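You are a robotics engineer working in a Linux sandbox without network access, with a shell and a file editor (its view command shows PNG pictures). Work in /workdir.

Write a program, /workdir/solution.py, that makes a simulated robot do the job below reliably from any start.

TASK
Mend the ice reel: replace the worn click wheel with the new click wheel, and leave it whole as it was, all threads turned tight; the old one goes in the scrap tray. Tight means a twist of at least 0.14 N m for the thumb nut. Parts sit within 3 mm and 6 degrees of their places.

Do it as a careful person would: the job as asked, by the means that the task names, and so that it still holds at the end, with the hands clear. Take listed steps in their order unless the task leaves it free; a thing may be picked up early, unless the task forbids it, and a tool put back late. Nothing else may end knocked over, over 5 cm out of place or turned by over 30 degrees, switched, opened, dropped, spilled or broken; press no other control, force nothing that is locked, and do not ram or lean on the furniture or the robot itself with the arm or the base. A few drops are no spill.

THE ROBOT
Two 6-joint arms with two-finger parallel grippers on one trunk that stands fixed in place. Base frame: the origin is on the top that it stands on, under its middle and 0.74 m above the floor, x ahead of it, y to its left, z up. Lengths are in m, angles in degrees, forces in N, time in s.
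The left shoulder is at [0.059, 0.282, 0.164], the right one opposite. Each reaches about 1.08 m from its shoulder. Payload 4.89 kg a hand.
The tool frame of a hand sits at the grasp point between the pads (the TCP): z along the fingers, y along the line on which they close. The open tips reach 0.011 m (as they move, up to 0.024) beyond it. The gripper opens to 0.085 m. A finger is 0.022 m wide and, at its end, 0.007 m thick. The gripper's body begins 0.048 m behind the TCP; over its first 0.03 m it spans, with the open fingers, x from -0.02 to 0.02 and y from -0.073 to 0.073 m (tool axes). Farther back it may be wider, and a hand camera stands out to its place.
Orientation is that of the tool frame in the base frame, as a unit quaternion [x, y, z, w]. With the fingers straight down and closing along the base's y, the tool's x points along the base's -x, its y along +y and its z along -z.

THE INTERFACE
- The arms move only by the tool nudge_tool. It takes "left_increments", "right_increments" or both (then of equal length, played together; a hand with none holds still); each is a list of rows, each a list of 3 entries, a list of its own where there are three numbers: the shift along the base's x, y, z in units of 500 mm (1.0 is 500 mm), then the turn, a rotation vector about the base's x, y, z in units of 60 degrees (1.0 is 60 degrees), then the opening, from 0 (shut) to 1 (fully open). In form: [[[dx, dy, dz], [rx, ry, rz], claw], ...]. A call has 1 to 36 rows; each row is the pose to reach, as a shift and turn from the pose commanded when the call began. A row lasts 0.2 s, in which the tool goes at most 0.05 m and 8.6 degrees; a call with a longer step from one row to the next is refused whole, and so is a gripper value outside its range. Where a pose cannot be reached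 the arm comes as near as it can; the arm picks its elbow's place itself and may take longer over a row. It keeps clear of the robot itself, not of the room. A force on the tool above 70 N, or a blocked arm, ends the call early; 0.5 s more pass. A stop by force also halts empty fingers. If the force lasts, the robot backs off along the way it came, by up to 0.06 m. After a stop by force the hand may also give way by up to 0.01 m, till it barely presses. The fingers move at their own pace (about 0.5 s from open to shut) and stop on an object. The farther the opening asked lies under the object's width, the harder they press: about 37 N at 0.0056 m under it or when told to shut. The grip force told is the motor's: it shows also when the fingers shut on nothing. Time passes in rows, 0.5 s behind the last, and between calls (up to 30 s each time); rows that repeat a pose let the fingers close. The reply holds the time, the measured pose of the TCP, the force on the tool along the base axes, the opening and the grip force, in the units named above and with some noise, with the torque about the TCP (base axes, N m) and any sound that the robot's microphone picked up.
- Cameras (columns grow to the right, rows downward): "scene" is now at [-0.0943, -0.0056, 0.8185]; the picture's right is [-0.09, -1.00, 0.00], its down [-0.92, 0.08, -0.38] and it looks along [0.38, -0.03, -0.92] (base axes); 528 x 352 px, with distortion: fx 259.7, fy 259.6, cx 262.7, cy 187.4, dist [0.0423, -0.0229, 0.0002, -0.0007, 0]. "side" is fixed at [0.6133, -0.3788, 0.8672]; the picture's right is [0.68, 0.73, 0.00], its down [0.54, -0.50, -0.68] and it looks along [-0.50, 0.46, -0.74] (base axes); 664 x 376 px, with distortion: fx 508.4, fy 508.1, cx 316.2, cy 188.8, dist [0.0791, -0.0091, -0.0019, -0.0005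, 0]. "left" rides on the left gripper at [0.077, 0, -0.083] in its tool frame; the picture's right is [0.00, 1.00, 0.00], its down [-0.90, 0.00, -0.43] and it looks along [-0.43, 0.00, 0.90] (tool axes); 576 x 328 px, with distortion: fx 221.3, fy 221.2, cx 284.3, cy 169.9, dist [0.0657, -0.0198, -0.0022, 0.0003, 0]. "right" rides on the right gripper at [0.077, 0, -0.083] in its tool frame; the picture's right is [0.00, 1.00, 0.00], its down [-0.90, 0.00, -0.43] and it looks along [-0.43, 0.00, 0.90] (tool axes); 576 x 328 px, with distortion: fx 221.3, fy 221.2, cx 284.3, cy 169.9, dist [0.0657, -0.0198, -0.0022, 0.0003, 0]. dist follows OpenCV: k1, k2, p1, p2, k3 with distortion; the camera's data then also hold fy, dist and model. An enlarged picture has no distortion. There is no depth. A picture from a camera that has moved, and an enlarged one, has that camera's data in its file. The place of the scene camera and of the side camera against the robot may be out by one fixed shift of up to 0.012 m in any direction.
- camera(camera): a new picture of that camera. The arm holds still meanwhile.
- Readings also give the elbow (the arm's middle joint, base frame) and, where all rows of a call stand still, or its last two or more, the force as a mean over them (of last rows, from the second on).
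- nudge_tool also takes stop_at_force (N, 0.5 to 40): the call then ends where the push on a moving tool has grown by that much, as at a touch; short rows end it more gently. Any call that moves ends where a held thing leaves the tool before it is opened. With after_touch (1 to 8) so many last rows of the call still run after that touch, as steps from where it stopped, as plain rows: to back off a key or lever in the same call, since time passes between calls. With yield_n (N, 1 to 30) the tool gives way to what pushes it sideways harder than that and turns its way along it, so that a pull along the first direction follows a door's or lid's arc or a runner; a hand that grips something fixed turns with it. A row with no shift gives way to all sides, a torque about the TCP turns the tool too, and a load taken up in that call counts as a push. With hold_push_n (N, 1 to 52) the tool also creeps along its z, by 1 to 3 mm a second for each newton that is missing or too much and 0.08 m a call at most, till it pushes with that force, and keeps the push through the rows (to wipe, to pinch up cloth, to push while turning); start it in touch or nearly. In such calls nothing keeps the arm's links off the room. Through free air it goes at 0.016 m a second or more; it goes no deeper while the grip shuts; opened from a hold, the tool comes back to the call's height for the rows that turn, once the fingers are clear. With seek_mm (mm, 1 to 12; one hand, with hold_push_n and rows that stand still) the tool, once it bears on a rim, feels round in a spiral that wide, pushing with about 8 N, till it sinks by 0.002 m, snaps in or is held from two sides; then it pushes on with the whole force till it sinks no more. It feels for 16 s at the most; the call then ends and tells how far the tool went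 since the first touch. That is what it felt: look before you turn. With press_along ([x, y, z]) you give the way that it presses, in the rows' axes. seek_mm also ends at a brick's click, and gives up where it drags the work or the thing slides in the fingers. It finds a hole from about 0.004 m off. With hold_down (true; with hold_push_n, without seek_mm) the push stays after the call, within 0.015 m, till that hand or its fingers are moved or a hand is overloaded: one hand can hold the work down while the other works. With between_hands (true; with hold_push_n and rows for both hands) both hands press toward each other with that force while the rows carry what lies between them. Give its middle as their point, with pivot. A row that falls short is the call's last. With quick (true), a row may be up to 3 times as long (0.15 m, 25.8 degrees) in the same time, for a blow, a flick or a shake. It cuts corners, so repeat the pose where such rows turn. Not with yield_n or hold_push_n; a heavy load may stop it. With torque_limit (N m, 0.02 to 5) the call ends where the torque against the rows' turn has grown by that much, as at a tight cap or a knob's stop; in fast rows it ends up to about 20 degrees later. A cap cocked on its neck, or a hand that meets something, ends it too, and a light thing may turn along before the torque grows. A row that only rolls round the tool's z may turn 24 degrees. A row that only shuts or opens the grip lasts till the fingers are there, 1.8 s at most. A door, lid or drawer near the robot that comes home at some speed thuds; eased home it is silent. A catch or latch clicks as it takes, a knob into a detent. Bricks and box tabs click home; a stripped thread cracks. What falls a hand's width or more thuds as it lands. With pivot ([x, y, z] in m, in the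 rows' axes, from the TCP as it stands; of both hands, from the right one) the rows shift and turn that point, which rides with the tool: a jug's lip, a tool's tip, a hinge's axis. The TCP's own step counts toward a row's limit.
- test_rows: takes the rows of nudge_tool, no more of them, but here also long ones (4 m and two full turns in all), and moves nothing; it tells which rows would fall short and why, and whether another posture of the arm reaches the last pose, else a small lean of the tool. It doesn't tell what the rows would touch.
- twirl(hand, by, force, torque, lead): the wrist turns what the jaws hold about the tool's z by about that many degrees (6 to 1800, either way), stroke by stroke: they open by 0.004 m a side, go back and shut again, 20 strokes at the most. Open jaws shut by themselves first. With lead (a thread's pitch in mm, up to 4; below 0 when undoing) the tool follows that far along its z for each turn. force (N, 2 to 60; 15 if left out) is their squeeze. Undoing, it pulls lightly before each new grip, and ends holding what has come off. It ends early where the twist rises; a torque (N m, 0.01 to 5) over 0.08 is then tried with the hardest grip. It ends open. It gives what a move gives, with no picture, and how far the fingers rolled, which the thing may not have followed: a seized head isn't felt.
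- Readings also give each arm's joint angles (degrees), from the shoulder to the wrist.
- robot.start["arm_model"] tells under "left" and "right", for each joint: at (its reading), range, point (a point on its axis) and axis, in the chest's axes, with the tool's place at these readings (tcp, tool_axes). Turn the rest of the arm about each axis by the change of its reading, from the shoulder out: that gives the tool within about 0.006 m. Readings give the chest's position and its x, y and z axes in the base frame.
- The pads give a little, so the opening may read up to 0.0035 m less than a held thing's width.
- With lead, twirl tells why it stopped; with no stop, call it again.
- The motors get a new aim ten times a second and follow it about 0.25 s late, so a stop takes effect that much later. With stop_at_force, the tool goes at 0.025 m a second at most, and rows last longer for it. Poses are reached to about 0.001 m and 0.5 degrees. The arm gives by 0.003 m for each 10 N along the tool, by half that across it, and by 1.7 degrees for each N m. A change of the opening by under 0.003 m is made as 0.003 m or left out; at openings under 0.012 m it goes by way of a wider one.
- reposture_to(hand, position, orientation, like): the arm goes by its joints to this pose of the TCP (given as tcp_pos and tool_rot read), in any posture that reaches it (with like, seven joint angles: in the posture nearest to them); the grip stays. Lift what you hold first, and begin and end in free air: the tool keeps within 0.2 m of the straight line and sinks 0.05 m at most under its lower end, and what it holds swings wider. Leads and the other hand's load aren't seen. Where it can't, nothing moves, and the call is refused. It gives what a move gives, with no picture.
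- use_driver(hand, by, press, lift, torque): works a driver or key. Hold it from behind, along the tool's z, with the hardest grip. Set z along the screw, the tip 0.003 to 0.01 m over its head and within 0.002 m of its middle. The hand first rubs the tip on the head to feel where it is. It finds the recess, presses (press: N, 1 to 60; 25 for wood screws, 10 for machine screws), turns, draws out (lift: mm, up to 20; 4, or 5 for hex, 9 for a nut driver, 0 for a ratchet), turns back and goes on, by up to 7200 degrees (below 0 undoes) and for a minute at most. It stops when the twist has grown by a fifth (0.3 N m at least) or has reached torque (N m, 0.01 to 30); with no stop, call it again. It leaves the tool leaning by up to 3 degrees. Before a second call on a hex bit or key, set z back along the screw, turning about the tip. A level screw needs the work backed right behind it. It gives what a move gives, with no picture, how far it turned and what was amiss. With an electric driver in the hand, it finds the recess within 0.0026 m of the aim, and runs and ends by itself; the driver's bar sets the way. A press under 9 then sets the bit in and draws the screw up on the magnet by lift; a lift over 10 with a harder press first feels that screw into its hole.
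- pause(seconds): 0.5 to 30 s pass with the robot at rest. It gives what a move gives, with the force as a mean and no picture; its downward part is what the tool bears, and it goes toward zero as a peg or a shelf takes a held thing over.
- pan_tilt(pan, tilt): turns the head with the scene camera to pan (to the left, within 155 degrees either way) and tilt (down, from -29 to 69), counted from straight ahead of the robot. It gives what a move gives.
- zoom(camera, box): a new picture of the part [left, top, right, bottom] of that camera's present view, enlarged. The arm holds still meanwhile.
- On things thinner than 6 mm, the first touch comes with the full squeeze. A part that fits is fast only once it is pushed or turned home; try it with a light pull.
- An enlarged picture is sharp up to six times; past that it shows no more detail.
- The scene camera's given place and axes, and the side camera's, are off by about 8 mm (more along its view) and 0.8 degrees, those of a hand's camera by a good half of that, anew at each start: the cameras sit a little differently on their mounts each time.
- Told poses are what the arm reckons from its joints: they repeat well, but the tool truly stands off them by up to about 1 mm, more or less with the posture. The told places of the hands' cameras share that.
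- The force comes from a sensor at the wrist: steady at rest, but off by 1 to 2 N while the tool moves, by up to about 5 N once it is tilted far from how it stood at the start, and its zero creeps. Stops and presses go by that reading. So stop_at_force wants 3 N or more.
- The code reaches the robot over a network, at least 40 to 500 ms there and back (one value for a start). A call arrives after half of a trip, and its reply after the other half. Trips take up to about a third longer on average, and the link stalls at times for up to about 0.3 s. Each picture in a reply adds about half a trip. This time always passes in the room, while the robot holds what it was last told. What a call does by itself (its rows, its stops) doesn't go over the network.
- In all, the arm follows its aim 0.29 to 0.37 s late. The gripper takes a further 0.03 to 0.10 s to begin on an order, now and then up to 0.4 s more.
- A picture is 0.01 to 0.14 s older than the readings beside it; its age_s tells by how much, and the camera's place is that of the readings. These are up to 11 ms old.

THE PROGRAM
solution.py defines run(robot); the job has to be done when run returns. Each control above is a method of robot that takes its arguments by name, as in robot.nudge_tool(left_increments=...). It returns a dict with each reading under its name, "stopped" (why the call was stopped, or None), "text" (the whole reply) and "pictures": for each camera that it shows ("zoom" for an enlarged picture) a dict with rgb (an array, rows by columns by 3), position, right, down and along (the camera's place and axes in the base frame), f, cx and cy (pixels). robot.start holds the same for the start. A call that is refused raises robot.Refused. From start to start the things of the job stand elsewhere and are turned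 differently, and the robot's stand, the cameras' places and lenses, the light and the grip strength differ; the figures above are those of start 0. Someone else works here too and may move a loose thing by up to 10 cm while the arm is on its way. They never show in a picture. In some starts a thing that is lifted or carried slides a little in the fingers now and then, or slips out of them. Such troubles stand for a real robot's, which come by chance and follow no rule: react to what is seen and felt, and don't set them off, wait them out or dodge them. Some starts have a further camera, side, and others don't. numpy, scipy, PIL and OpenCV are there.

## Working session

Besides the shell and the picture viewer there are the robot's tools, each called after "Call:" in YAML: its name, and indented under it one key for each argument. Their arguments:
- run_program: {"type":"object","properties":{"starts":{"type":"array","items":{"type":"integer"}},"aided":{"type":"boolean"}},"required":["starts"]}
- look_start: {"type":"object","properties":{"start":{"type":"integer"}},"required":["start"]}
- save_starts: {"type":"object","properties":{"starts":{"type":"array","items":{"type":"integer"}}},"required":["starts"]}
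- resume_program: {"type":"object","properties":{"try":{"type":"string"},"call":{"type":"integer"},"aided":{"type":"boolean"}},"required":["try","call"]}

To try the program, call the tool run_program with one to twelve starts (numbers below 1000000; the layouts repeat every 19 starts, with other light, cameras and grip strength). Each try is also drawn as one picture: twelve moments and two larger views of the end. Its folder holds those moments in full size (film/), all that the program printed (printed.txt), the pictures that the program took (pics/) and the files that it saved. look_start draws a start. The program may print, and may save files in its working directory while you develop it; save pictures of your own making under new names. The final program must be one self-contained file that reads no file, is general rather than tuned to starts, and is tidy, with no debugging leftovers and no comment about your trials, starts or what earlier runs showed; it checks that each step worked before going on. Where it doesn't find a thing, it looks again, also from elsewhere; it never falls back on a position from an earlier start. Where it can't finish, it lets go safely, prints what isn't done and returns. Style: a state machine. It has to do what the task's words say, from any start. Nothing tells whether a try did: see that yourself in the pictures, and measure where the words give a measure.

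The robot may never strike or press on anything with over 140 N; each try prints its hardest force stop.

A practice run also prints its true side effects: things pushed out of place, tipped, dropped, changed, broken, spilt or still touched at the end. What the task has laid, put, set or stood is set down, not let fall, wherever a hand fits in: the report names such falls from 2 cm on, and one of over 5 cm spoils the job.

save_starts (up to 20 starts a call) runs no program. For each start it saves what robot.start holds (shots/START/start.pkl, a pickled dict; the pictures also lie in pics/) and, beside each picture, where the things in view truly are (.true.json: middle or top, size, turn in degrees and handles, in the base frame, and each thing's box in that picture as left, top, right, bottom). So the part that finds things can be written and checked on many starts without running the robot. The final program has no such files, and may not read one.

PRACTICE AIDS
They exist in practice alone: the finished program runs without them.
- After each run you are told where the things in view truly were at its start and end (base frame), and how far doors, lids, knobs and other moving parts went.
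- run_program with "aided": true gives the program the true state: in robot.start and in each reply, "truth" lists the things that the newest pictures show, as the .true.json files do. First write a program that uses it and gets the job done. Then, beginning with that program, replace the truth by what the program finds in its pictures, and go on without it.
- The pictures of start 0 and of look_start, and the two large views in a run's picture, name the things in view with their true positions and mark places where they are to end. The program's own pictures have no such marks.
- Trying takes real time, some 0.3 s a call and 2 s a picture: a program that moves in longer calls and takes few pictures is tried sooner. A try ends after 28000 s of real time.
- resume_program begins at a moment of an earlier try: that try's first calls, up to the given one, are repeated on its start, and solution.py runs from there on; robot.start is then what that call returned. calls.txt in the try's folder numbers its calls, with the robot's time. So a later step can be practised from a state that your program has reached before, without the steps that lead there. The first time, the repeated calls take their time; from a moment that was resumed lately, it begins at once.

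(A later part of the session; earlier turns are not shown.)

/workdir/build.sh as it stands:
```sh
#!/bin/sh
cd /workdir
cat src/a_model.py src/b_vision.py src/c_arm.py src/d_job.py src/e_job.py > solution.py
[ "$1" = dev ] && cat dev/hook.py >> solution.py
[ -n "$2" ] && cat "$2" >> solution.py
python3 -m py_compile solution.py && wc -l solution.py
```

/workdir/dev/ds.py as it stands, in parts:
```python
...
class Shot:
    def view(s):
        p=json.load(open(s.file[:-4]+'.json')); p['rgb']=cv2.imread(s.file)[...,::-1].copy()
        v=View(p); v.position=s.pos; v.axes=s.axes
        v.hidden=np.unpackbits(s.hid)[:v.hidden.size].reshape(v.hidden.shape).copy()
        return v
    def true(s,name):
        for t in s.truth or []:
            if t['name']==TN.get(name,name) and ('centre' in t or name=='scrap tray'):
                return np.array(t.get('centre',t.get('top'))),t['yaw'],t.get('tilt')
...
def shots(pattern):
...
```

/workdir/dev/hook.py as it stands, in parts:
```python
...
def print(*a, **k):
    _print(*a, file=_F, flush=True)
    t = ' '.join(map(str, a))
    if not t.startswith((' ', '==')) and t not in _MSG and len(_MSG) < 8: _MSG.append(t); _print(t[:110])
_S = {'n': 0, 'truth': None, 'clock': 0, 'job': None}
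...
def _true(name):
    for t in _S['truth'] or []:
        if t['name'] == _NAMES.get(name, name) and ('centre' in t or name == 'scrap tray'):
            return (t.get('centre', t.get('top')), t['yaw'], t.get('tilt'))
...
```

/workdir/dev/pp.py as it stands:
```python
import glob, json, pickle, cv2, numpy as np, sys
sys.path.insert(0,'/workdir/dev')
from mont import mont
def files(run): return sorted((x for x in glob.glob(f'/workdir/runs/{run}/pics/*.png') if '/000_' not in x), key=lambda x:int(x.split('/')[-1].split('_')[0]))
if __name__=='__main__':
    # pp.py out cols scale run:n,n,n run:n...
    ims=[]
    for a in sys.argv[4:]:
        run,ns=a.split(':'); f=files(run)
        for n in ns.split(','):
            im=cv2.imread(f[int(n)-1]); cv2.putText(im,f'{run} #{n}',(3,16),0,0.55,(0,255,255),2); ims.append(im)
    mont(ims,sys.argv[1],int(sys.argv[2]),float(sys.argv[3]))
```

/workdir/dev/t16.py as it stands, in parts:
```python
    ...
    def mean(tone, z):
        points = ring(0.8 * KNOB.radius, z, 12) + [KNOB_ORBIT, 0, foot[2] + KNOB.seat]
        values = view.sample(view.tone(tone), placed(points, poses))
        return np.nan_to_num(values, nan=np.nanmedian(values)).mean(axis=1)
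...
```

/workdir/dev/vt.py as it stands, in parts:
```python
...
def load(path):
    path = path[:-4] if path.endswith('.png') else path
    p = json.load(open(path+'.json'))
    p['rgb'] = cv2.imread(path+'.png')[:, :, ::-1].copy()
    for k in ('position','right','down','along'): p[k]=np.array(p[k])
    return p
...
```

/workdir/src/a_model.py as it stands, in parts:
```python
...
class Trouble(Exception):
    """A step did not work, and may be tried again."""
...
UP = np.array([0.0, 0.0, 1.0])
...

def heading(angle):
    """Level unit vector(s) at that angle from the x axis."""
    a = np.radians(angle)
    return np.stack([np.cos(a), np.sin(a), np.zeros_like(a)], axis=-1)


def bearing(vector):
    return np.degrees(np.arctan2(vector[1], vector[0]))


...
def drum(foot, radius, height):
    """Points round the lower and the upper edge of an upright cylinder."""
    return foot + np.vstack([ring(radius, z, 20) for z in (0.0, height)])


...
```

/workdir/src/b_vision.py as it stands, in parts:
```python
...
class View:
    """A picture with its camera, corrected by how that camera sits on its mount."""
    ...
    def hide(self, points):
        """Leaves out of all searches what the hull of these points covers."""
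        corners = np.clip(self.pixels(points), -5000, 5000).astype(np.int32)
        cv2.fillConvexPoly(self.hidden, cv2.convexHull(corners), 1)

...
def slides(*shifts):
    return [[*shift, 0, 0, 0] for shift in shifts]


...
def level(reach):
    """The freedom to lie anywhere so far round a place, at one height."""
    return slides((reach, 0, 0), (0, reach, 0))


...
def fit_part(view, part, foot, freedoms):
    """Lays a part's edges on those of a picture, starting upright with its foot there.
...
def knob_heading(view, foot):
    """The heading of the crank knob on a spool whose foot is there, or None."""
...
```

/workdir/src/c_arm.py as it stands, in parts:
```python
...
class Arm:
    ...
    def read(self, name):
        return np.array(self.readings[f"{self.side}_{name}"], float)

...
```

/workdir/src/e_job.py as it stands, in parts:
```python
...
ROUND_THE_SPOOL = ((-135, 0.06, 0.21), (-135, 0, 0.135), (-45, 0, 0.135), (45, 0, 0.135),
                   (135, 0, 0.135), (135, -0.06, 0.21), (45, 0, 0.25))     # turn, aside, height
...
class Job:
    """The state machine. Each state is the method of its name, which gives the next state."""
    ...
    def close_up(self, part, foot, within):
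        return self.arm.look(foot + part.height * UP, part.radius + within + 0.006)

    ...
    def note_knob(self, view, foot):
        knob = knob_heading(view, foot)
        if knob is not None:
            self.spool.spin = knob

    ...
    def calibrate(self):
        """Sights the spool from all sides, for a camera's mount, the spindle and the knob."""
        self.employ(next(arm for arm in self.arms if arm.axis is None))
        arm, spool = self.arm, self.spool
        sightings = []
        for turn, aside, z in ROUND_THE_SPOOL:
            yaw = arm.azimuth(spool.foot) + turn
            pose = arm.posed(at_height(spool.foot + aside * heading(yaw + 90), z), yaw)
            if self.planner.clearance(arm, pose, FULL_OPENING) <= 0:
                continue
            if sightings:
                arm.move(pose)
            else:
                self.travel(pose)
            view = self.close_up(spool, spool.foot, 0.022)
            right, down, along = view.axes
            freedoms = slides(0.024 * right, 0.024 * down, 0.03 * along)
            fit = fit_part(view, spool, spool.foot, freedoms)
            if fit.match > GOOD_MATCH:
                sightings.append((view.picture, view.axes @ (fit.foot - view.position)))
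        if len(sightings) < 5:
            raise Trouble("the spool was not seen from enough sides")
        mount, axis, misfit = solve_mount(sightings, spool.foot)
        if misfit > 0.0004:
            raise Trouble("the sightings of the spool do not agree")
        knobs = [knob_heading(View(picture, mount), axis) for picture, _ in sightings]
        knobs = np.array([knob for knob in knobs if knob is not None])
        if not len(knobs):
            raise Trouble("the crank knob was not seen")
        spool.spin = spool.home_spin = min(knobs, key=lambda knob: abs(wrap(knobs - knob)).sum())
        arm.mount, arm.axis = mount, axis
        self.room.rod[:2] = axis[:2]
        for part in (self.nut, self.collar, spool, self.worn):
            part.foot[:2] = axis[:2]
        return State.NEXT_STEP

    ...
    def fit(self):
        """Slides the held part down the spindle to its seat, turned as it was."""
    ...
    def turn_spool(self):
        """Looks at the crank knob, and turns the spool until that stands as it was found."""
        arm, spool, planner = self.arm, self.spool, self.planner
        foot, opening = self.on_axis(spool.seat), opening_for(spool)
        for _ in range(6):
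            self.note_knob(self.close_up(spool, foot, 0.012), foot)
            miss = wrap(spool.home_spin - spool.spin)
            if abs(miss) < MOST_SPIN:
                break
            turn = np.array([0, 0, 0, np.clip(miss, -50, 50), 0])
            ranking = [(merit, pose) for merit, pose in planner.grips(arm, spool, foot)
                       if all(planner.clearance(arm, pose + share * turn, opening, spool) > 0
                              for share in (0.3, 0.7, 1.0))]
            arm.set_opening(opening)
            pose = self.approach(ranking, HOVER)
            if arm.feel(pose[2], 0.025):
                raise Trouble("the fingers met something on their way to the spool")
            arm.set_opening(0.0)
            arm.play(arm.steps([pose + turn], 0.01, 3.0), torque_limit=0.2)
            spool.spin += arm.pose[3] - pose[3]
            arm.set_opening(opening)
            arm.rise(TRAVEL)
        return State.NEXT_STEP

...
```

```bash
cd /workdir && cat dev/ds.py && cat dev/hook.py && cat dev/ov.sh && cat dev/audit.py && nproc
```

```text
# dataset of views from logs
import sys, glob, json, pickle, cv2, numpy as np, os
sys.path.insert(0,'/workdir/dev')
from pp import files
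from mont import mont
exec(open('/workdir/src/a_model.py').read()); exec(open('/workdir/src/b_vision.py').read())
np.set_printoptions(precision=4, suppress=True, linewidth=200)
PARTS={p.name:p for p in make_parts()}
TN={'spool':'reel spool'}
class Shot:
    def view(s):
        p=json.load(open(s.file[:-4]+'.json')); p['rgb']=cv2.imread(s.file)[...,::-1].copy()
        v=View(p); v.position=s.pos; v.axes=s.axes
        v.hidden=np.unpackbits(s.hid)[:v.hidden.size].reshape(v.hidden.shape).copy()
        return v
    def true(s,name):
        for t in s.truth or []:
            if t['name']==TN.get(name,name) and ('centre' in t or name=='scrap tray'):
                return np.array(t.get('centre',t.get('top'))),t['yaw'],t.get('tilt')
    @property
    def tcp(s): return np.array(s.last[s.side+'_tcp_pos'])
    @property
    def rot(s): return Rotation.from_quat(s.last[s.side+'_tool_rot'])
    @property
    def width(s): return s.last[s.side+'_grip_width']
def shots(pattern):
    out=[]
    for d in sorted(glob.glob('/workdir/runs/'+pattern)):
        run=d.split('/')[-1]
        if not os.path.exists(d+'/log.pkl'): continue
        L=pickle.load(open(d+'/log.pkl','rb')); f=files(run)
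        pics={e['n']:e for e in L if e['fn']=='pic'}
        for e in L:
            if e['fn']!='view': continue
            s=Shot(); s.run=run; s.n=e['n']; s.file=f[s.n-1]; s.pos=e['pos']; s.axes=e['axes']; s.hid=e['hidden']; s.mount=e['mount']
            q=pics[s.n]; s.truth=q['truth']; s.state=q['state']; s.side=q['side']; s.last=q['last']; s.prev=q['prev']; s.told=q['told']
            s.zoom='zoom' in s.file
            s.calls=[c for c in L if c.get('n')==s.n and c['fn'] not in('pic','view')]
            out.append(s)
    return out

# ---- development logging only ----
import pickle as _pk, time as _tm, traceback as _tb
_LOG = []
_F = open('dev.txt', 'w'); _print = print; _MSG = []
def print(*a, **k):
    _print(*a, file=_F, flush=True)
    t = ' '.join(map(str, a))
    if not t.startswith((' ', '==')) and t not in _MSG and len(_MSG) < 8: _MSG.append(t); _print(t[:110])
_S = {'n': 0, 'truth': None, 'clock': 0, 'job': None}
np.set_printoptions(precision=4, suppress=True, linewidth=200)
_NAMES = {'thumb nut':'thumb nut','drag collar':'drag collar','spool':'reel spool','worn click wheel':'worn click wheel','new click wheel':'new click wheel'}
def _true(name):
    for t in _S['truth'] or []:
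        if t['name'] == _NAMES.get(name, name) and ('centre' in t or name == 'scrap tray'):
            return (t.get('centre', t.get('top')), t['yaw'], t.get('tilt'))
class _Spy:
    def __init__(s, r): s._r = r; s.start = r.start; s.Refused = r.Refused
    def __getattr__(s, name):
        f = getattr(s._r, name)
        def g(**k):
            r = f(**k)
            if 'truth' in r and r['pictures']: _S['truth'] = r['truth']
            if 'clock' in r: _S['clock'] = r['clock']
            if 'left_tcp_pos' in r:
                _S['prev'] = _S.get('last'); _S['last'] = {k_: v for k_, v in r.items() if k_.startswith(('left_', 'right_'))}
            for p in r['pictures'].values():
                _S['n'] += 1; p['n'] = _S['n']
                _LOG.append(dict(fn='pic', n=p['n'], side=k.get('camera'), told={a: p[a] for a in ('position', 'right', 'down', 'along')}, last=_S['last'], prev=_S['prev'], truth=_S['truth'], state=_S.get('state')))
            extra = ' | '.join(l for l in r['text'].split('\n') if not l.startswith(('left_','right_','chest','head','clock','left joints','right joints')))
            side = 'left' if 'left_increments' in k or k.get('hand') == 'left' else 'right'
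            opts = {a: b for a, b in k.items() if not a.endswith('increments')}
            if name == 'test_rows':
                if 'short' in extra: print('      test_rows', extra[:150])
            elif name not in ('camera', 'zoom', 'pause'):
                if extra or opts or _S.get('verbose'):
                    print(f"      {_S['clock']} {name} {opts} p {r[side+'_tcp_pos']} F {r[side+'_ft_force']} Tz {r[side+'_torque'][2]} w {r[side+'_grip_width']} :", extra.replace('the force on the tool changed by as much as was asked; the commanded pose now lies on the row\'s line, as far along as the tool got', 'touch')[:260])
            return r
        return g
def _wrapfn(name, show):
    f = globals()[name]
    def g(view, *a, **k):
        r = f(view, *a, **k)
        a2 = [x.name if isinstance(x, Part) else (x if np.size(x) < 40 else None) for x in a]
        rr = (r.foot, r.axis, r.spin, r.match) if isinstance(r, Fit) else r
        part = next((x for x in a if isinstance(x, Part)), None)
        _LOG.append(dict(fn=name, n=view.picture.get('n'), pos=view.position, axes=view.axes, a=a2, k=k, r=rr, truth=_S['truth'], state=_S.get('state')))
        if show: print(f"    {name} #{view.picture.get('n')}", show(r, part))
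        return r
    globals()[name] = g
_wrapfn('fit_part', lambda r, p: f"{p.name} mid {r.foot+r.axis*p.height/2} tilt {r.tilt:.1f} spin {r.spin:.1f} m {r.match:.2f} true {_true(p.name)}")
_wrapfn('has_tone', lambda r, p: f"{p.name} {r}")
_wrapfn('spot_discs', None)
_wrapfn('find_tray', lambda r, p: f"{r} true {_true('scrap tray')}")
_wrapfn('find_leaflet', lambda r, p: f"{r} true {_true('reel leaflet')}")
_wrapfn('find_rod', lambda r, p: r)
_wrapfn('knob_heading', lambda r, p: f"{r} true {_true('spool')}")
_sm = solve_mount
def solve_mount(*a):
    r = _sm(*a); print('    mount', r[0], 'axis', r[1], f'misfit {r[2]*1000:.2f}'); return r
def _wrapstate(name):
    f = getattr(Job, name)
    def g(self):
        _S['state'] = name; _S['verbose'] = name == 'tighten'
        if name != 'next_step': print(f"== {_S['clock']} {name} {self.steps[0][0].name if self.steps else ''} [{self.arm.side if self.arm else ''}] real {_tm.time()-_S['t0']:.0f}")
        return f(self)
    setattr(Job, name, g)
for _s in State:
    if _s is not State.DONE: _wrapstate(_s.name.lower())
_ap = Job.approach
def _approach(self, ranked, above):
    r = _ap(self, ranked, above); print('    approach', self.arm.side, r, 'of', len(ranked), f'merit {ranked[0][0]:.4f}'); return r
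Job.approach = _approach
_ch = Job.check_hold
def _check(self, *a, **k):
    before = self.held.copy(); r = _ch(self, *a, **k); _LOG.append(dict(fn='hold', part=self.part.name, before=before, after=self.held.copy(), tcp=self.arm.tcp, rot=self.arm.rotation.as_quat(), axis=self.arm.axis, true=_true(self.part.name), fits=[e['r'] for e in _LOG if e['fn']=='fit_part'][-1:])); print('    hold mm', np.round(before*1000,1), '->', np.round(self.held*1000,1), 'w', self.arm.read('grip_width')); return r
Job.check_hold = _check
_ml = Arm.look
def _look(self, *a, **k):
    v = _ml(self, *a, **k); _LOG.append(dict(fn='view', n=v.picture['n'], pos=v.position, axes=v.axes, mount=self.mount.copy(), hidden=np.packbits(v.hidden))); return v
Arm.look = _look
def run(robot):
    _S['t0'] = _tm.time(); _S['truth'] = robot.start.get('truth')
    try:
        Job(_Spy(robot)).run()
    finally:
        print('== end real', round(_tm.time()-_S['t0']), 'pictures', _S['n'])
        _pk.dump(_LOG, open('log.pkl', 'wb'))
#!/bin/bash
# overview of deviations from the plain sequence
for d in /workdir/runs/$1_*; do echo "--- $(basename $d) $(grep -c seek_mm $d/dev.txt) seeks; $(grep -E '^== end' $d/dev.txt)"; 
grep -E "^(==|[a-zA-Z_]+)" $d/dev.txt | grep -v "== end" | sed -E 's/^== [0-9.]+ //; s/ real [0-9]+//; s/ \[left\]//; s/ \[right\]/(R)/; s/ (thumb|drag|click)//g; s/ wheel//; s/ \(stopped.*\)//' | tr '\n' ';' | sed -E 's/survey nut\(R\);calibrate nut\(R\);calibrate nut\(R\);survey nut;/S /; s/unscrew nut;lift nut;set_aside nut;/N /; s/grasp collar;lift collar;set_aside collar;/C /; s/grasp spool;lift spool;set_aside spool;/P /; s/grasp worn;lift worn;scrap worn;/W /; s/grasp new;lift new;fit new;/w /; s/grasp spool;lift spool;fit spool;/p /; s/grasp collar;lift collar;fit collar;/c /; s/grasp nut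;lift nut;start_thread nut;tighten nut;/n /; s/inspect ;The reel is mended, and its nut is tight with/OK/' | cut -c1-${2:-700}; echo; done
import pickle,glob,sys,numpy as np
np.set_printoptions(precision=4,suppress=True)
W=lambda a,p:(a+p/2)%p-p/2
cnt={}; worst={}
def note(k,v): cnt[k]=cnt.get(k,0)+1; worst[k]=np.maximum(worst.get(k,0),np.abs(v))
for d in sorted(sum((glob.glob(f'/workdir/runs/{p}_*/log.pkl') for p in sys.argv[1:]),[])):
    run=d.split('/')[3]; L=pickle.load(open(d,'rb')); first={}; axis=None; said=set()
    for e in L:
        T={(x['name'],'centre' in x):x for x in (e.get('truth') or [])}
        if axis is None and ('reel spool',True) in T: axis=np.array(T['reel spool',True]['centre'][:2])
        if e['fn']=='pic':
            for k,key in ((('reel leaflet',True),'centre'),(('scrap tray',False),'top')):
                if k in T:
                    v=np.array([*T[k][key][:2],T[k]['yaw']]); f=first.setdefault(k,v)
                    if (np.abs(v-f)>[0.0015,0.0015,1.5]).any(): print(run,e['n'],e['state'],k[0],'moved',v-f); first[k]=v
        if e['fn']=='find_rod':
            if e['r'] is None: print(run,e['n'],'rod None'); continue
            m=np.r_[(e['r'][:2]-axis)*1000,W(e['r'][2]+90,360)]; note('rod',m)
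            if np.abs(m[:2]).max()>14 or abs(m[2])>3: print(run,e['n'],'rod',m)
        if e['fn']=='find_tray' and ('scrap tray',False) in T:
            t=T['scrap tray',False]
            if e['r'] is None: print(run,e['n'],e['state'],'tray None'); continue
            m=np.r_[(e['r'][:2]-t['top'][:2])*1000,W(e['r'][2]-t['yaw'],180)]; note('tray',m)
            if np.abs(m[:2]).max()>4 or abs(m[2])>4: print(run,e['n'],e['state'],'tray',m)
        if e['fn']=='find_leaflet' and ('reel leaflet',True) in T:
            t=T['reel leaflet',True]
            if e['r'] is None: print(run,e['n'],'leaflet None'); continue
            m=np.r_[(e['r'][:2]-t['centre'][:2])*1000,e['r'][2]-t['yaw']-90]; note('leaflet',m)
            if np.abs(m[:2]).max()>18 or abs(m[2])>3.5: print(run,e['n'],'leaflet',m)
print({k:(cnt[k],worst[k].round(1)) for k in cnt})
2
```

```bash
cd /workdir && cat > dev/t17.py <<'EOF'
exec(open('/workdir/dev/ds.py').read())
import multiprocessing as mp, itertools
def one(run):
    S=shots(run); out=[]
    for side in ('right','left'):
        for s in [s for s in S if s.state=='calibrate' and s.side==side]:
            r=[c for c in s.calls if c['fn']=='fit_part'][0]['r']
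            if r[3]>0.25:
                v=s.view(); k0=knob_heading(v,r[0])
                v.hide(drum(r[0]+0.022*UP,0.015,0.027)); k=knob_heading(v,r[0])
                t=s.true('spool')
                out.append((run,side,s.n,k0,k,None if t is None else t[1],bearing(v.position-r[0]),v.position[2]))
    return out
runs=[d.split('/')[-1] for d in sorted(glob.glob('/workdir/runs/01[5789]_*'))]
with mp.Pool(2) as p: R=[x for o in p.map(one,runs) for x in o]
pickle.dump(R,open('/tmp/t17.pkl','wb'))
EOF
time python3 dev/t17.py && python3 - <<'EOF'
import pickle,numpy as np
R=pickle.load(open('/tmp/t17.pkl','rb'))
W=lambda a:(a+180)%360-180
print(len(R), set(round(r[5]) for r in R if r[5] is not None))
import collections
G=collections.defaultdict(list)
for r in R: G[r[0],r[1]].append(r)
for k in list(G)[:12]:
    print(k,[(None if r[4] is None else round(W(r[4]+90),1), round(W(r[6]+90))) for r in G[k]])
# errors vs. viewing angle
for lo in range(0,180,20):
    e=np.array([W(r[4]+90) if r[4] is not None else np.nan for r in R if lo<=abs(W(r[6]+90))<lo+20])
    if len(e): print(lo,len(e),'none',np.isnan(e).sum(),'bad',(np.abs(e)>4).sum(),'rms good',np.sqrt(np.mean(e[np.abs(e)<=4]**2)).round(2) if (np.abs(e)<=4).any() else None)
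EOF
```

```text
588 {-90}
('015_start1140', 'right') [(np.float64(80.4), 162), (np.float64(84.5), -161), (np.float64(-1.0), -78), (np.float64(-1.2), 16), (np.float64(-0.5), 114), (np.float64(88.7), 150), (np.float64(-1.5), 18)]
('015_start1140', 'left') [(np.float64(-0.1), 43), (np.float64(0.8), 84), (None, 173), (np.float64(-0.8), -97), (np.float64(-1.0), -7), (np.float64(-1.4), 34), (np.float64(-0.8), -98)]
('015_start1141', 'right') [(np.float64(19.1), 136), (np.float64(62.4), 175), (np.float64(-0.9), -91), (np.float64(-0.5), -5), (np.float64(1.6), 82), (np.float64(0.0), 122), (np.float64(-0.8), -5)]
('015_start1141', 'left') [(np.float64(3.0), 38), (np.float64(2.8), 75), (None, 165), (np.float64(0.1), -105), (np.float64(-0.8), -16), (np.float64(0.3), 24), (np.float64(-0.1), -106)]
('015_start1142', 'right') [(np.float64(40.1), 149), (np.float64(66.9), -175), (np.float64(-1.8), -82), (np.float64(-0.5), 12), (np.float64(2.8), 99), (np.float64(21.8), 133), (np.float64(-1.0), 12)]
('015_start1142', 'left') [(np.float64(-0.9), 49), (np.float64(1.5), 86), (None, 177), (np.float64(-1.7), -92), (np.float64(-0.5), -3), (np.float64(1.1), 33), (np.float64(-1.4), -92)]
('015_start1143', 'right') [(np.float64(22.3), 137), (np.float64(62.0), 175), (np.float64(-1.6), -97), (np.float64(0.1), -6), (np.float64(1.3), 85), (np.float64(0.7), 123), (np.float64(-1.0), -6)]
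('015_start1143', 'left') [(np.float64(-0.3), 53), (np.float64(0.5), 91), (np.float64(58.7), -179), (np.float64(-0.7), -89), (np.float64(0.3), 1), (np.float64(-1.7), 40), (np.float64(0.8), -89)]
('015_start1144', 'right') [(None, 151), (np.float64(68.2), -174), (np.float64(-1.3), -84), (np.float64(-0.6), 12), (np.float64(1.4), 102), (np.float64(17.0), 135), (np.float64(-0.6), 12)]
('015_start1144', 'left') [(np.float64(-0.0), 49), (np.float64(1.5), 89), (None, 179), (np.float64(-1.3), -92), (np.float64(0.1), -2), (np.float64(-0.1), 38), (np.float64(-1.2), -91)]
('015_start1145', 'right') [(np.float64(2.6), 128), (np.float64(68.1), 167), (np.float64(0.8), -103), (np.float64(-0.1), -15), (np.float64(0.4), 75), (np.float64(0.3), 114), (np.float64(-0.8), -16)]
('015_start1145', 'left') [(np.float64(-1.0), 45), (np.float64(0.4), 82), (None, 172), (np.float64(-1.0), -99), (np.float64(-0.7), -9), (np.float64(-0.1), 28), (np.float64(-1.1), -98)]
0 126 none 0 bad 0 rms good 0.82
20 35 none 0 bad 1 rms good 1.3
40 48 none 0 bad 14 rms good 1.16
60 15 none 0 bad 2 rms good 1.37
80 175 none 0 bad 2 rms good 1.27
100 29 none 0 bad 2 rms good 1.41
120 51 none 1 bad 17 rms good 1.29
140 24 none 2 bad 18 rms good 0.85
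160 85 none 31 bad 54 rms good None
real	1m12.845s
user	1m43.667s
sys	0m19.978s
```

```bash
cd /workdir && python3 - <<'EOF'
import pickle,numpy as np,collections
R=pickle.load(open('/tmp/t17.pkl','rb'))
wrap=lambda a:(a+180)%360-180
G=collections.defaultdict(list)
for r in R: G[r[0],r[1]].append(r)
def cons(h):
    off=wrap(h-h[:,None]); close=abs(off)<3
    b=np.argmax(close.sum(axis=1))
    return h[b]+off[b][close[b]].mean(), close[b].sum()
for col in (3,4):
  for side in ('right','left'):
    o=[cons(np.array([r[col] for r in G[k] if r[col] is not None])) for k in G if k[1]==side]
    e=np.array([wrap(x[0]+90) for x in o]); n=[x[1] for x in o]
    print(col,side,len(e),e.mean().round(2),e.std().round(2),np.sort(abs(e))[-4:].round(1),collections.Counter(n))
EOF
```

```text
3 right 42 -0.06 0.52 [1.  1.1 1.3 1.3] Counter({np.int64(4): 19, np.int64(3): 13, np.int64(5): 8, np.int64(2): 2})
3 left 42 -24.14 52.87 [139.7 145.1 148.9 154. ] Counter({np.int64(2): 25, np.int64(3): 10, np.int64(5): 3, np.int64(4): 2, np.int64(1): 2})
4 right 42 -0.18 0.52 [1.  1.1 1.2 1.4] Counter({np.int64(5): 18, np.int64(4): 11, np.int64(6): 11, np.int64(3): 2})
4 left 42 -0.23 0.43 [0.8 0.9 0.9 1.1] Counter({np.int64(6): 25, np.int64(5): 16, np.int64(4): 1})
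```

```bash
cd /workdir && cat dev/sub.py && python3 - <<'EOF'
import re
p='/workdir/src/e_job.py'; s=open(p).read()
def sub(a,b):
    global s
    assert s.count(a)==1,(a,s.count(a)); s=s.replace(a,b)
sub("""        sightings = []
        for turn, aside, z in ROUND_THE_SPOOL:""","""        sightings, knobs = [], []
        for turn, aside, z in ROUND_THE_SPOOL:""")
sub("""                sightings.append((view.picture, view.axes @ (fit.foot - view.position)))
""","""                sightings.append((view.picture, view.axes @ (fit.foot - view.position)))
                view.hide(drum(fit.foot + spool.height * UP, 0.015, 0.027))     # collar and nut
                knobs.append(knob_heading(view, fit.foot))
""")
sub("""        knobs = [knob_heading(View(picture, mount), axis) for picture, _ in sightings]
        knobs = np.array([knob for knob in knobs if knob is not None])
        if not len(knobs):
            raise Trouble("the crank knob was not seen")
        spool.spin = spool.home_spin = min(knobs, key=lambda knob: abs(wrap(knobs - knob)).sum())
""","""        knobs = np.array([knob for knob in knobs if knob is not None])
        if not len(knobs):
            raise Trouble("the crank knob was not seen")
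        spool.spin = spool.home_spin = consensus(knobs, 3.0)
""")
sub("""            self.note_knob(self.close_up(spool, foot, 0.012), foot)
""","""            view = self.close_up(spool, foot, 0.012)
            rim = fit_part(view, spool, foot, slides(0.003 * UP) + level(0.001))
            self.note_knob(view, rim.foot)
""")
open(p,'w').write(s)
p='/workdir/src/a_model.py'; s=open(p).read()
sub('''def heading(angle):''','''def consensus(angles, tolerance):
    """The mean of the largest group of angles that agree."""
    offsets = wrap(angles - angles[:, None])
    agree = abs(offsets) < tolerance
    best = np.argmax(agree.sum(axis=1))
    return angles[best] + offsets[best][agree[best]].mean()


def heading(angle):''')
open(p,'w').write(s)
EOF
cat dev/chaos2.py; awk 'length>100' src/*.py
```

```text
def sub(p, pairs):
    s=open(p).read()
    for a,b in pairs:
        if isinstance(a,tuple):
            i=s.index(a[0]); k=s.index(a[1],i); s=s[:i]+b+s[k:]
        else:
            assert s.count(a)==1,(a,s.count(a)); s=s.replace(a,b)
    open(p,'w').write(s)
# practice only: leave set-aside parts in awkward places
_sa = Job.set_aside
_DONE = set()
def _set_aside(self):
    part, arm, room, P = self.part, self.arm, self.room, self.planner
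    rng = _S.setdefault('rng', np.random.default_rng(int(self.robot.start['pictures']['scene']['rgb'].sum()) % 2**31))
    if part.name in _DONE or part not in (self.nut, self.collar): return _sa(self)
    _DONE.add(part.name)
    def at(lx, ly): return placed(np.array([[lx, ly, 0.]]), room.rod)[0, 0]
    if part is self.nut:      # under the blank
        for _ in range(40):
            foot = at(rng.uniform(0.13, 0.21), rng.uniform(-0.012, 0.012))
            if room.distance(foot + ring(part.radius, 0.003, 24), part, True).min() < 0.004: continue
            g = P.grips(arm, part, foot)
            if not g: continue
            pose = g[0][1]; shift = P.way_out(arm, pose, part, foot)
            pose = holding_at(arm, self.held, foot, pose[3]); out = shifted(pose, shift * (1 + 0.004 / np.linalg.norm(shift)))
            self.approach([(0, out)], 0.04); arm.feel(out[2] + 0.002, 0.02); arm.move(at_height(pose, pose[2] + 0.002), speed=0.03)
            arm.feel(pose[2] - 0.01, 0.005); self.let_go(); ok = self.sight(part, part.foot, 0.02)
            print(f'CHAOS nut under blank {local(foot, room.rod)[:2]} seen {ok} true {_true(part.name)}')
            return State.NEXT_STEP
        return _sa(self)
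    t0 = _tm.time()
    while _tm.time() - t0 < 60:
        foot = at(rng.uniform(-0.1, 0.13), rng.uniform(-0.06, 0.06))
        if not 0.001 < room.distance(foot + ring(part.radius, 0.003, 24), part).min() < 0.004: continue
        if any(P.grips(a, part, foot, LEANS) for a in self.arms): continue
        keep = part.foot; part.foot = foot; plan = P.drag(arm, part); part.foot = keep
        if plan is None: continue
        pose, shift = plan
        r = P.rank(arm, [holding_at(arm, self.held, foot + shift, y) for y in range(0, 360, 30)], opening_for(part), part, self.held)
        if not r: continue
        self.put_down(self.approach(r, 0.04), 0.0)
        arm.set_opening(0.0); p = shifted(pose, part.foot - foot); self.approach([(0, p)], 0.03)
        arm.feel(p[2] - 0.005, 0.01); arm.play(arm.steps([shifted(arm.pose, foot - part.foot)], 0.004, 8.0), hold_push_n=6)
        arm.take_stock(); arm.rise(0.12); arm.set_opening(FULL_OPENING); ok = self.sight(part, foot, 0.04)
        print(f'CHAOS collar cornered {local(foot, room.rod)[:2]} aim {foot} seen {ok} true {_true(part.name)}')
        return State.NEXT_STEP
    print('CHAOS no corner')
    return _sa(self)
Job.set_aside = _set_aside
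```

```bash
cd /workdir && cat > dev/chaos3.py <<'EOF'
# practice only: turn the spool away from its heading before the program checks it
_ts = Job.turn_spool
def _turn_spool(self):
    rng = _S.setdefault('rng', np.random.default_rng(int(self.robot.start['pictures']['scene']['rgb'].sum()) % 2**31))
    if not _S.get('turned') and rng.random() < 0.6:
        _S['turned'] = True
        off = rng.choice([-1, 1]) * rng.choice([8, 20, 45, 100, 170])
        keep = self.spool.home_spin; self.spool.home_spin = wrap(keep + off)
        try: _ts(self)
        finally: self.spool.home_spin = keep
        print(f'CHAOS spool turned by {off}: true {_true("spool")}')
    return _ts(self)
Job.turn_spool = _turn_spool
EOF
sed -i 's/grasp collar;lift collar;fit collar;\/c /grasp collar;lift collar;fit collar;turn_spool nut;\/c /; ' dev/ov.sh; sed -i 's/turn_spool nut;/turn_spool collar;/' dev/ov.sh; grep -o "grasp collar;lift collar;fit[^/]*/" dev/ov.sh; ./build.sh dev dev/chaos3.py
```

```text
grasp collar;lift collar;fit collar;turn_spool collar;/
1811 solution.py
```

Call:
run_program:
  starts: [2021,2022,2023,2024,2025,2026,2027,2028,2029,2030,2031,2032]
  aided: true

```text
start 2021: the program ran to its end; ended at 834 s after 260 calls; force stops 0; side effects: none; picture: runs/020_start2021/film.png
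truly, at the start (base frame, m): new click wheel middle [0.398, -0.232, 0.005], turned 96.0 degrees; reel spool middle [0.28, 0.02, 0.069], turned -90.0 degrees; drag collar middle [0.28, 0.02, 0.079], turned -90.0 degrees; thumb nut middle [0.28, 0.02, 0.093], turned -90.0 degrees; scrap tray top [0.27, -0.32, 0.004], turned -90.0 degrees; reel leaflet middle [0.492, 0.058, 0.133], turned -94.0 degrees
truly, at the end (base frame, m): new click wheel middle [0.28, 0.02, 0.047], turned 49.0 degrees; reel spool middle [0.28, 0.02, 0.069], turned -89.0 degrees; drag collar middle [0.28, 0.02, 0.079], turned -83.0 degrees; thumb nut middle [0.28, 0.02, 0.093], turned 9.0 degrees; worn click wheel middle [0.268, -0.325, 0.009], turned -112.0 degrees; scrap tray top [0.27, -0.32, 0.004], turned -90.0 degrees; reel leaflet middle [0.492, 0.058, 0.133], turned -94.0 degrees
truly, parts that move: tackle window right casement turns from 0 (shut) to 60 (open) degrees: 0 at the start, 0 to 0 on the way, 0 at the end
CHAOS spool turned by 45: true ([0.28, 0.02, 0.069], -44.0, 0)
The reel is mended, and its thumb nut is tight with 0.21 N m.

start 2022: the program ran to its end; ended at 803 s after 240 calls; force stops 0; side effects: none; picture: runs/020_start2022/film.png
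truly, at the start (base frame, m): new click wheel middle [0.372, -0.174, 0.005], turned -23.0 degrees; reel spool middle [0.28, 0.02, 0.069], turned -90.0 degrees; drag collar middle [0.28, 0.02, 0.079], turned -90.0 degrees; thumb nut middle [0.28, 0.02, 0.093], turned -90.0 degrees; scrap tray top [0.27, -0.32, 0.004], turned -90.0 degrees; reel leaflet middle [0.541, 0.049, 0.133], turned -98.0 degrees; scrap tray middle [0.27, -0.32, 0.012], turned -90.0 degrees; lake window left casement middle [0.869, -0.031, 0.648], turned to 0.0 degrees (shut 0.0, open 60.0)
truly, at the end (base frame, m): new click wheel middle [0.28, 0.02, 0.047], turned 10.0 degrees; reel spool middle [0.28, 0.02, 0.069], turned -89.0 degrees; drag collar middle [0.28, 0.02, 0.079], turned -96.0 degrees; thumb nut middle [0.28, 0.02, 0.093], turned 7.0 degrees; worn click wheel middle [0.27, -0.325, 0.009], turned -113.0 degrees; scrap tray top [0.27, -0.32, 0.004], turned -90.0 degrees; reel leaflet middle [0.541, 0.049, 0.133], turned -98.0 degrees
truly, parts that move: lake window left casement turns from 0 (shut) to 60 (open) degrees: 0 at the start, 0 to 0 on the way, 0 at the end; tackle window right casement turns from 0 (shut) to 60 (open) degrees: 0 at the start, 0 to 0 on the way, 0 at the end
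The reel is mended, and its thumb nut is tight with 0.21 N m.

start 2023: the program ran to its end; ended at 816 s after 246 calls; force stops 0; side effects: none; picture: runs/020_start2023/film.png
truly, at the start (base frame, m): new click wheel middle [0.171, -0.341, 0.005], turned 155.0 degrees; reel spool middle [0.23, -0.08, 0.069], turned -90.0 degrees; drag collar middle [0.23, -0.08, 0.079], turned -90.0 degrees; thumb nut middle [0.23, -0.08, 0.093], turned -90.0 degrees; scrap tray top [0.322, -0.327, 0.004], turned -74.0 degrees; reel leaflet middle [0.488, 0.025, 0.133], turned -103.0 degrees; scrap tray middle [0.322, -0.327, 0.012], turned -74.0 degrees
truly, at the end (base frame, m): reel spool middle [0.23, -0.08, 0.069], turned -91.0 degrees; drag collar middle [0.23, -0.08, 0.079], turned -90.0 degrees; thumb nut middle [0.23, -0.08, 0.093], turned 3.0 degrees; worn click wheel middle [0.318, -0.308, 0.009], turned -83.0 degrees; scrap tray top [0.322, -0.327, 0.004], turned -74.0 degrees; reel leaflet middle [0.488, 0.025, 0.133], turned -103.0 degrees; lake window right casement middle [0.819, 0.281, 0.648], turned to 0.0 degrees (shut 0.0, open 60.0)
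truly, parts that move: lake window right casement turns from 0 (shut) to 60 (open) degrees: 0 at the start, 0 to 0 on the way, 0 at the end
The reel is mended, and its thumb nut is tight with 0.23 N m.

start 2024: the program ran to its end; ended at 891 s after 273 calls; force stops 0; side effects: none; picture: runs/020_start2024/film.png
truly, at the start (base frame, m): new click wheel middle [0.468, -0.088, 0.005], turned -36.0 degrees; reel spool middle [0.33, -0.08, 0.069], turned -90.0 degrees; drag collar middle [0.33, -0.08, 0.079], turned -90.0 degrees; thumb nut middle [0.33, -0.08, 0.093], turned -90.0 degrees; scrap tray top [0.397, -0.256, 0.004], turned -35.0 degrees; reel leaflet middle [0.626, -0.152, 0.133], turned -88.0 degrees; scrap tray middle [0.397, -0.256, 0.012], turned -35.0 degrees
truly, at the end (base frame, m): new click wheel middle [0.33, -0.08, 0.047], turned -89.0 degrees; reel spool middle [0.33, -0.08, 0.069], turned -90.0 degrees; drag collar middle [0.33, -0.08, 0.079], turned -89.0 degrees; thumb nut middle [0.33, -0.08, 0.093], turned 9.0 degrees; worn click wheel middle [0.393, -0.254, 0.009], turned -169.0 degrees; scrap tray top [0.397, -0.256, 0.004], turned -35.0 degrees
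CHAOS spool turned by -100: true ([0.33, -0.08, 0.069], 171.0, 0)
The reel is mended, and its thumb nut is tight with 0.25 N m.

start 2025: the program ran to its end; ended at 822 s after 240 calls; force stops 0; side effects: none; picture: runs/020_start2025/film.png
truly, at the start (base frame, m): new click wheel middle [0.276, 0.046, 0.005], turned 38.0 degrees; reel spool middle [0.33, -0.03, 0.069], turned -90.0 degrees; drag collar middle [0.33, -0.03, 0.079], turned -90.0 degrees; thumb nut middle [0.33, -0.03, 0.093], turned -90.0 degrees; worn click wheel middle [0.33, -0.03, 0.047], turned -90.0 degrees; scrap tray top [0.32, -0.37, 0.004], turned -90.0 degrees; reel leaflet middle [0.582, 0.006, 0.133], turned -100.0 degrees; scrap tray middle [0.32, -0.37, 0.012], turned -90.0 degrees
truly, at the end (base frame, m): new click wheel middle [0.33, -0.03, 0.047], turned -50.0 degrees; reel spool middle [0.33, -0.03, 0.069], turned -89.0 degrees; drag collar middle [0.33, -0.03, 0.079], turned -90.0 degrees; thumb nut middle [0.33, -0.03, 0.093], turned 10.0 degrees; worn click wheel middle [0.318, -0.37, 0.009], turned -44.0 degrees; scrap tray top [0.32, -0.37, 0.004], turned -90.0 degrees; reel leaflet middle [0.582, 0.006, 0.133], turned -100.0 degrees
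The reel is mended, and its thumb nut is tight with 0.21 N m.

start 2026: the program ran to its end; ended at 822 s after 271 calls; force stops 0; side effects: none; picture: runs/020_start2026/film.png
truly, at the start (base frame, m): new click wheel middle [0.425, -0.028, 0.005], turned 109.0 degrees; reel spool middle [0.33, -0.03, 0.069], turned -90.0 degrees; drag collar middle [0.33, -0.03, 0.079], turned -90.0 degrees; thumb nut middle [0.33, -0.03, 0.093], turned -90.0 degrees; scrap tray top [0.422, -0.222, 0.004], turned -32.0 degrees; reel leaflet middle [0.664, -0.044, 0.133], turned -89.0 degrees; scrap tray middle [0.422, -0.222, 0.012], turned -32.0 degrees
truly, at the end (base frame, m): new click wheel middle [0.33, -0.03, 0.047], turned 71.0 degrees; reel spool middle [0.33, -0.03, 0.069], turned -89.0 degrees; drag collar middle [0.33, -0.03, 0.079], turned -90.0 degrees; thumb nut middle [0.33, -0.03, 0.093], turned 17.0 degrees; worn click wheel middle [0.413, -0.215, 0.009], turned -98.0 degrees; scrap tray top [0.422, -0.222, 0.004], turned -32.0 degrees; reel leaflet middle [0.664, -0.044, 0.133], turned -89.0 degrees
CHAOS spool turned by -20: true ([0.33, -0.03, 0.069], -109.0, 0)
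The reel is mended, and its thumb nut is tight with 0.22 N m.

start 2027: the program ran to its end; ended at 815 s after 244 calls; force stops 0; side effects: none; picture: runs/020_start2027/film.png
truly, at the start (base frame, m): new click wheel middle [0.493, -0.205, 0.005], turned 78.0 degrees; reel spool middle [0.33, 0.02, 0.069], turned -90.0 degrees; drag collar middle [0.33, 0.02, 0.079], turned -90.0 degrees; thumb nut middle [0.33, 0.02, 0.093], turned -90.0 degrees; worn click wheel middle [0.33, 0.02, 0.047], turned -90.0 degrees; scrap tray top [0.32, -0.32, 0.004], turned -90.0 degrees; reel leaflet middle [0.555, 0.12, 0.133], turned -73.0 degrees; tackle window right casement middle [0.919, -0.469, 0.648], turned to 0.0 degrees (shut 0.0, open 60.0)
truly, at the end (base frame, m): new click wheel middle [0.33, 0.02, 0.047], turned 30.0 degrees; reel spool middle [0.33, 0.02, 0.069], turned -89.0 degrees; drag collar middle [0.33, 0.019, 0.079], turned -90.0 degrees; thumb nut middle [0.33, 0.02, 0.093], turned -11.0 degrees; worn click wheel middle [0.318, -0.334, 0.009], turned -113.0 degrees; scrap tray top [0.32, -0.32, 0.004], turned -90.0 degrees; reel leaflet middle [0.555, 0.12, 0.133], turned -73.0 degrees
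truly, parts that move: tackle window right casement turns from 0 (shut) to 60 (open) degrees: 0 at the start, 0 to 0 on the way, 0 at the end
The reel is mended, and its thumb nut is tight with 0.21 N m.

start 2028: the program ran to its end; ended at 833 s after 270 calls; force stops 0; side effects: none; picture: runs/020_start2028/film.png
truly, at the start (base frame, m): new click wheel middle [0.347, 0.002, 0.005], turned 149.0 degrees; reel spool middle [0.28, 0.02, 0.069], turned -90.0 degrees; drag collar middle [0.28, 0.02, 0.079], turned -90.0 degrees; thumb nut middle [0.28, 0.02, 0.093], turned -90.0 degrees; scrap tray top [0.27, -0.32, 0.004], turned -90.0 degrees; reel leaflet middle [0.534, 0.003, 0.133], turned -96.0 degrees; scrap tray middle [0.27, -0.32, 0.012], turned -90.0 degrees
truly, at the end (base frame, m): new click wheel middle [0.28, 0.02, 0.047], turned 50.0 degrees; reel spool middle [0.28, 0.02, 0.069], turned -88.0 degrees; drag collar middle [0.28, 0.02, 0.079], turned -26.0 degrees; thumb nut middle [0.28, 0.02, 0.093], turned -16.0 degrees; worn click wheel middle [0.268, -0.318, 0.009], turned -45.0 degrees; scrap tray top [0.27, -0.32, 0.004], turned -90.0 degrees; reel leaflet middle [0.534, 0.003, 0.133], turned -96.0 degrees
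truly, parts that move: lake window left casement turns from 0 (shut) to 60 (open) degrees: 0 at the start, 0 to 0 on the way, 0 at the end; lake window right casement turns from 0 (shut) to 60 (open) degrees: 0 at the start, 0 to 0 on the way, 0 at the end
fit: a move ended early (stopped in row 7 (left hand): the held thing left the tool; the commanded pose is now
The reel is mended, and its thumb nut is tight with 0.24 N m.

start 2029: the program ran to its end; ended at 829 s after 262 calls; force stops 0; side effects: none; picture: runs/020_start2029/film.png
truly, at the start (base frame, m): new click wheel middle [0.311, -0.178, 0.005], turned 151.0 degrees; reel spool middle [0.33, 0.02, 0.069], turned -90.0 degrees; drag collar middle [0.33, 0.02, 0.079], turned -90.0 degrees; thumb nut middle [0.33, 0.02, 0.093], turned -90.0 degrees; scrap tray top [0.32, -0.32, 0.004], turned -90.0 degrees; reel leaflet middle [0.555, -0.027, 0.133], turned -70.0 degrees; scrap tray middle [0.32, -0.32, 0.012], turned -90.0 degrees
truly, at the end (base frame, m): new click wheel middle [0.33, 0.02, 0.047], turned 50.0 degrees; reel spool middle [0.33, 0.02, 0.069], turned -89.0 degrees; drag collar middle [0.33, 0.02, 0.079], turned -90.0 degrees; thumb nut middle [0.33, 0.02, 0.093], turned -10.0 degrees; worn click wheel middle [0.316, -0.326, 0.009], turned -112.0 degrees; scrap tray top [0.32, -0.32, 0.004], turned -90.0 degrees; reel leaflet middle [0.555, -0.027, 0.133], turned -70.0 degrees
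The reel is mended, and its thumb nut is tight with 0.21 N m.

start 2030: the program ran to its end; ended at 796 s after 247 calls; force stops 0; side effects: none; picture: runs/020_start2030/film.png
truly, at the start (base frame, m): new click wheel middle [0.324, 0.04, 0.005], turned -19.0 degrees; reel spool middle [0.23, 0.02, 0.069], turned -90.0 degrees; drag collar middle [0.23, 0.02, 0.079], turned -90.0 degrees; thumb nut middle [0.23, 0.02, 0.093], turned -90.0 degrees; scrap tray top [0.22, -0.32, 0.004], turned -90.0 degrees; reel leaflet middle [0.474, 0.135, 0.133], turned -92.0 degrees; scrap tray middle [0.22, -0.32, 0.012], turned -90.0 degrees
truly, at the end (base frame, m): new click wheel middle [0.23, 0.02, 0.047], turned -70.0 degrees; reel spool middle [0.23, 0.02, 0.069], turned -90.0 degrees; drag collar middle [0.23, 0.02, 0.079], turned -91.0 degrees; thumb nut middle [0.23, 0.02, 0.093], turned 13.0 degrees; worn click wheel middle [0.218, -0.325, 0.009], turned -114.0 degrees; scrap tray top [0.22, -0.32, 0.004], turned -90.0 degrees; reel leaflet middle [0.474, 0.135, 0.133], turned -92.0 degrees
truly, parts that move: tackle window right casement turns from 0 (shut) to 60 (open) degrees: 0 at the start, 0 to 0 on the way, 0 at the end
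The reel is mended, and its thumb nut is tight with 0.22 N m.

start 2031: the program ran to its end; ended at 805 s after 248 calls; force stops 0; side effects: none; picture: runs/020_start2031/film.png
truly, at the start (base frame, m): new click wheel middle [0.232, -0.131, 0.005], turned 70.0 degrees; reel spool middle [0.33, 0.02, 0.069], turned -90.0 degrees; drag collar middle [0.33, 0.02, 0.079], turned -90.0 degrees; thumb nut middle [0.33, 0.02, 0.093], turned -90.0 degrees; worn click wheel middle [0.33, 0.02, 0.047], turned -90.0 degrees; scrap tray top [0.32, -0.32, 0.004], turned -90.0 degrees; reel leaflet middle [0.623, -0.09, 0.133], turned -83.0 degrees; scrap tray middle [0.32, -0.32, 0.012], turned -90.0 degrees
truly, at the end (base frame, m): new click wheel middle [0.33, 0.02, 0.047], turned 33.0 degrees; reel spool middle [0.33, 0.02, 0.069], turned -89.0 degrees; drag collar middle [0.33, 0.02, 0.079], turned -89.0 degrees; thumb nut middle [0.33, 0.02, 0.093], turned -9.0 degrees; worn click wheel middle [0.324, -0.319, 0.009], turned -44.0 degrees; scrap tray top [0.32, -0.32, 0.004], turned -90.0 degrees
The reel is mended, and its thumb nut is tight with 0.21 N m.

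start 2032: the program ran to its end; ended at 903 s after 273 calls; force stops 0; side effects: none; picture: runs/020_start2032/film.png
truly, at the start (base frame, m): new click wheel middle [0.419, 0.026, 0.005], turned -151.0 degrees; reel spool middle [0.28, -0.03, 0.069], turned -90.0 degrees; drag collar middle [0.28, -0.03, 0.079], turned -90.0 degrees; thumb nut middle [0.28, -0.03, 0.093], turned -90.0 degrees; scrap tray top [0.363, -0.094, 0.004], turned -86.0 degrees; reel leaflet middle [0.587, -0.085, 0.133], turned -95.0 degrees; scrap tray middle [0.363, -0.094, 0.012], turned -86.0 degrees; lake window left casement middle [0.869, -0.081, 0.648], turned to 0.0 degrees (shut 0.0, open 60.0)
truly, at the end (base frame, m): new click wheel middle [0.28, -0.03, 0.047], turned 150.0 degrees; reel spool middle [0.28, -0.03, 0.069], turned -88.0 degrees; drag collar middle [0.28, -0.03, 0.079], turned -90.0 degrees; thumb nut middle [0.28, -0.03, 0.093], turned 10.0 degrees; worn click wheel middle [0.361, -0.093, 0.009], turned -42.0 degrees; scrap tray top [0.363, -0.094, 0.004], turned -86.0 degrees; reel leaflet middle [0.587, -0.085, 0.133], turned -95.0 degrees
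truly, parts that move: lake window left casement turns from 0 (shut) to 60 (open) degrees: 0 at the start, 0 to 0 on the way, 0 at the end
grasp: the fingers did not shut on the new click wheel
The reel is mended, and its thumb nut is tight with 0.22 N m.
```

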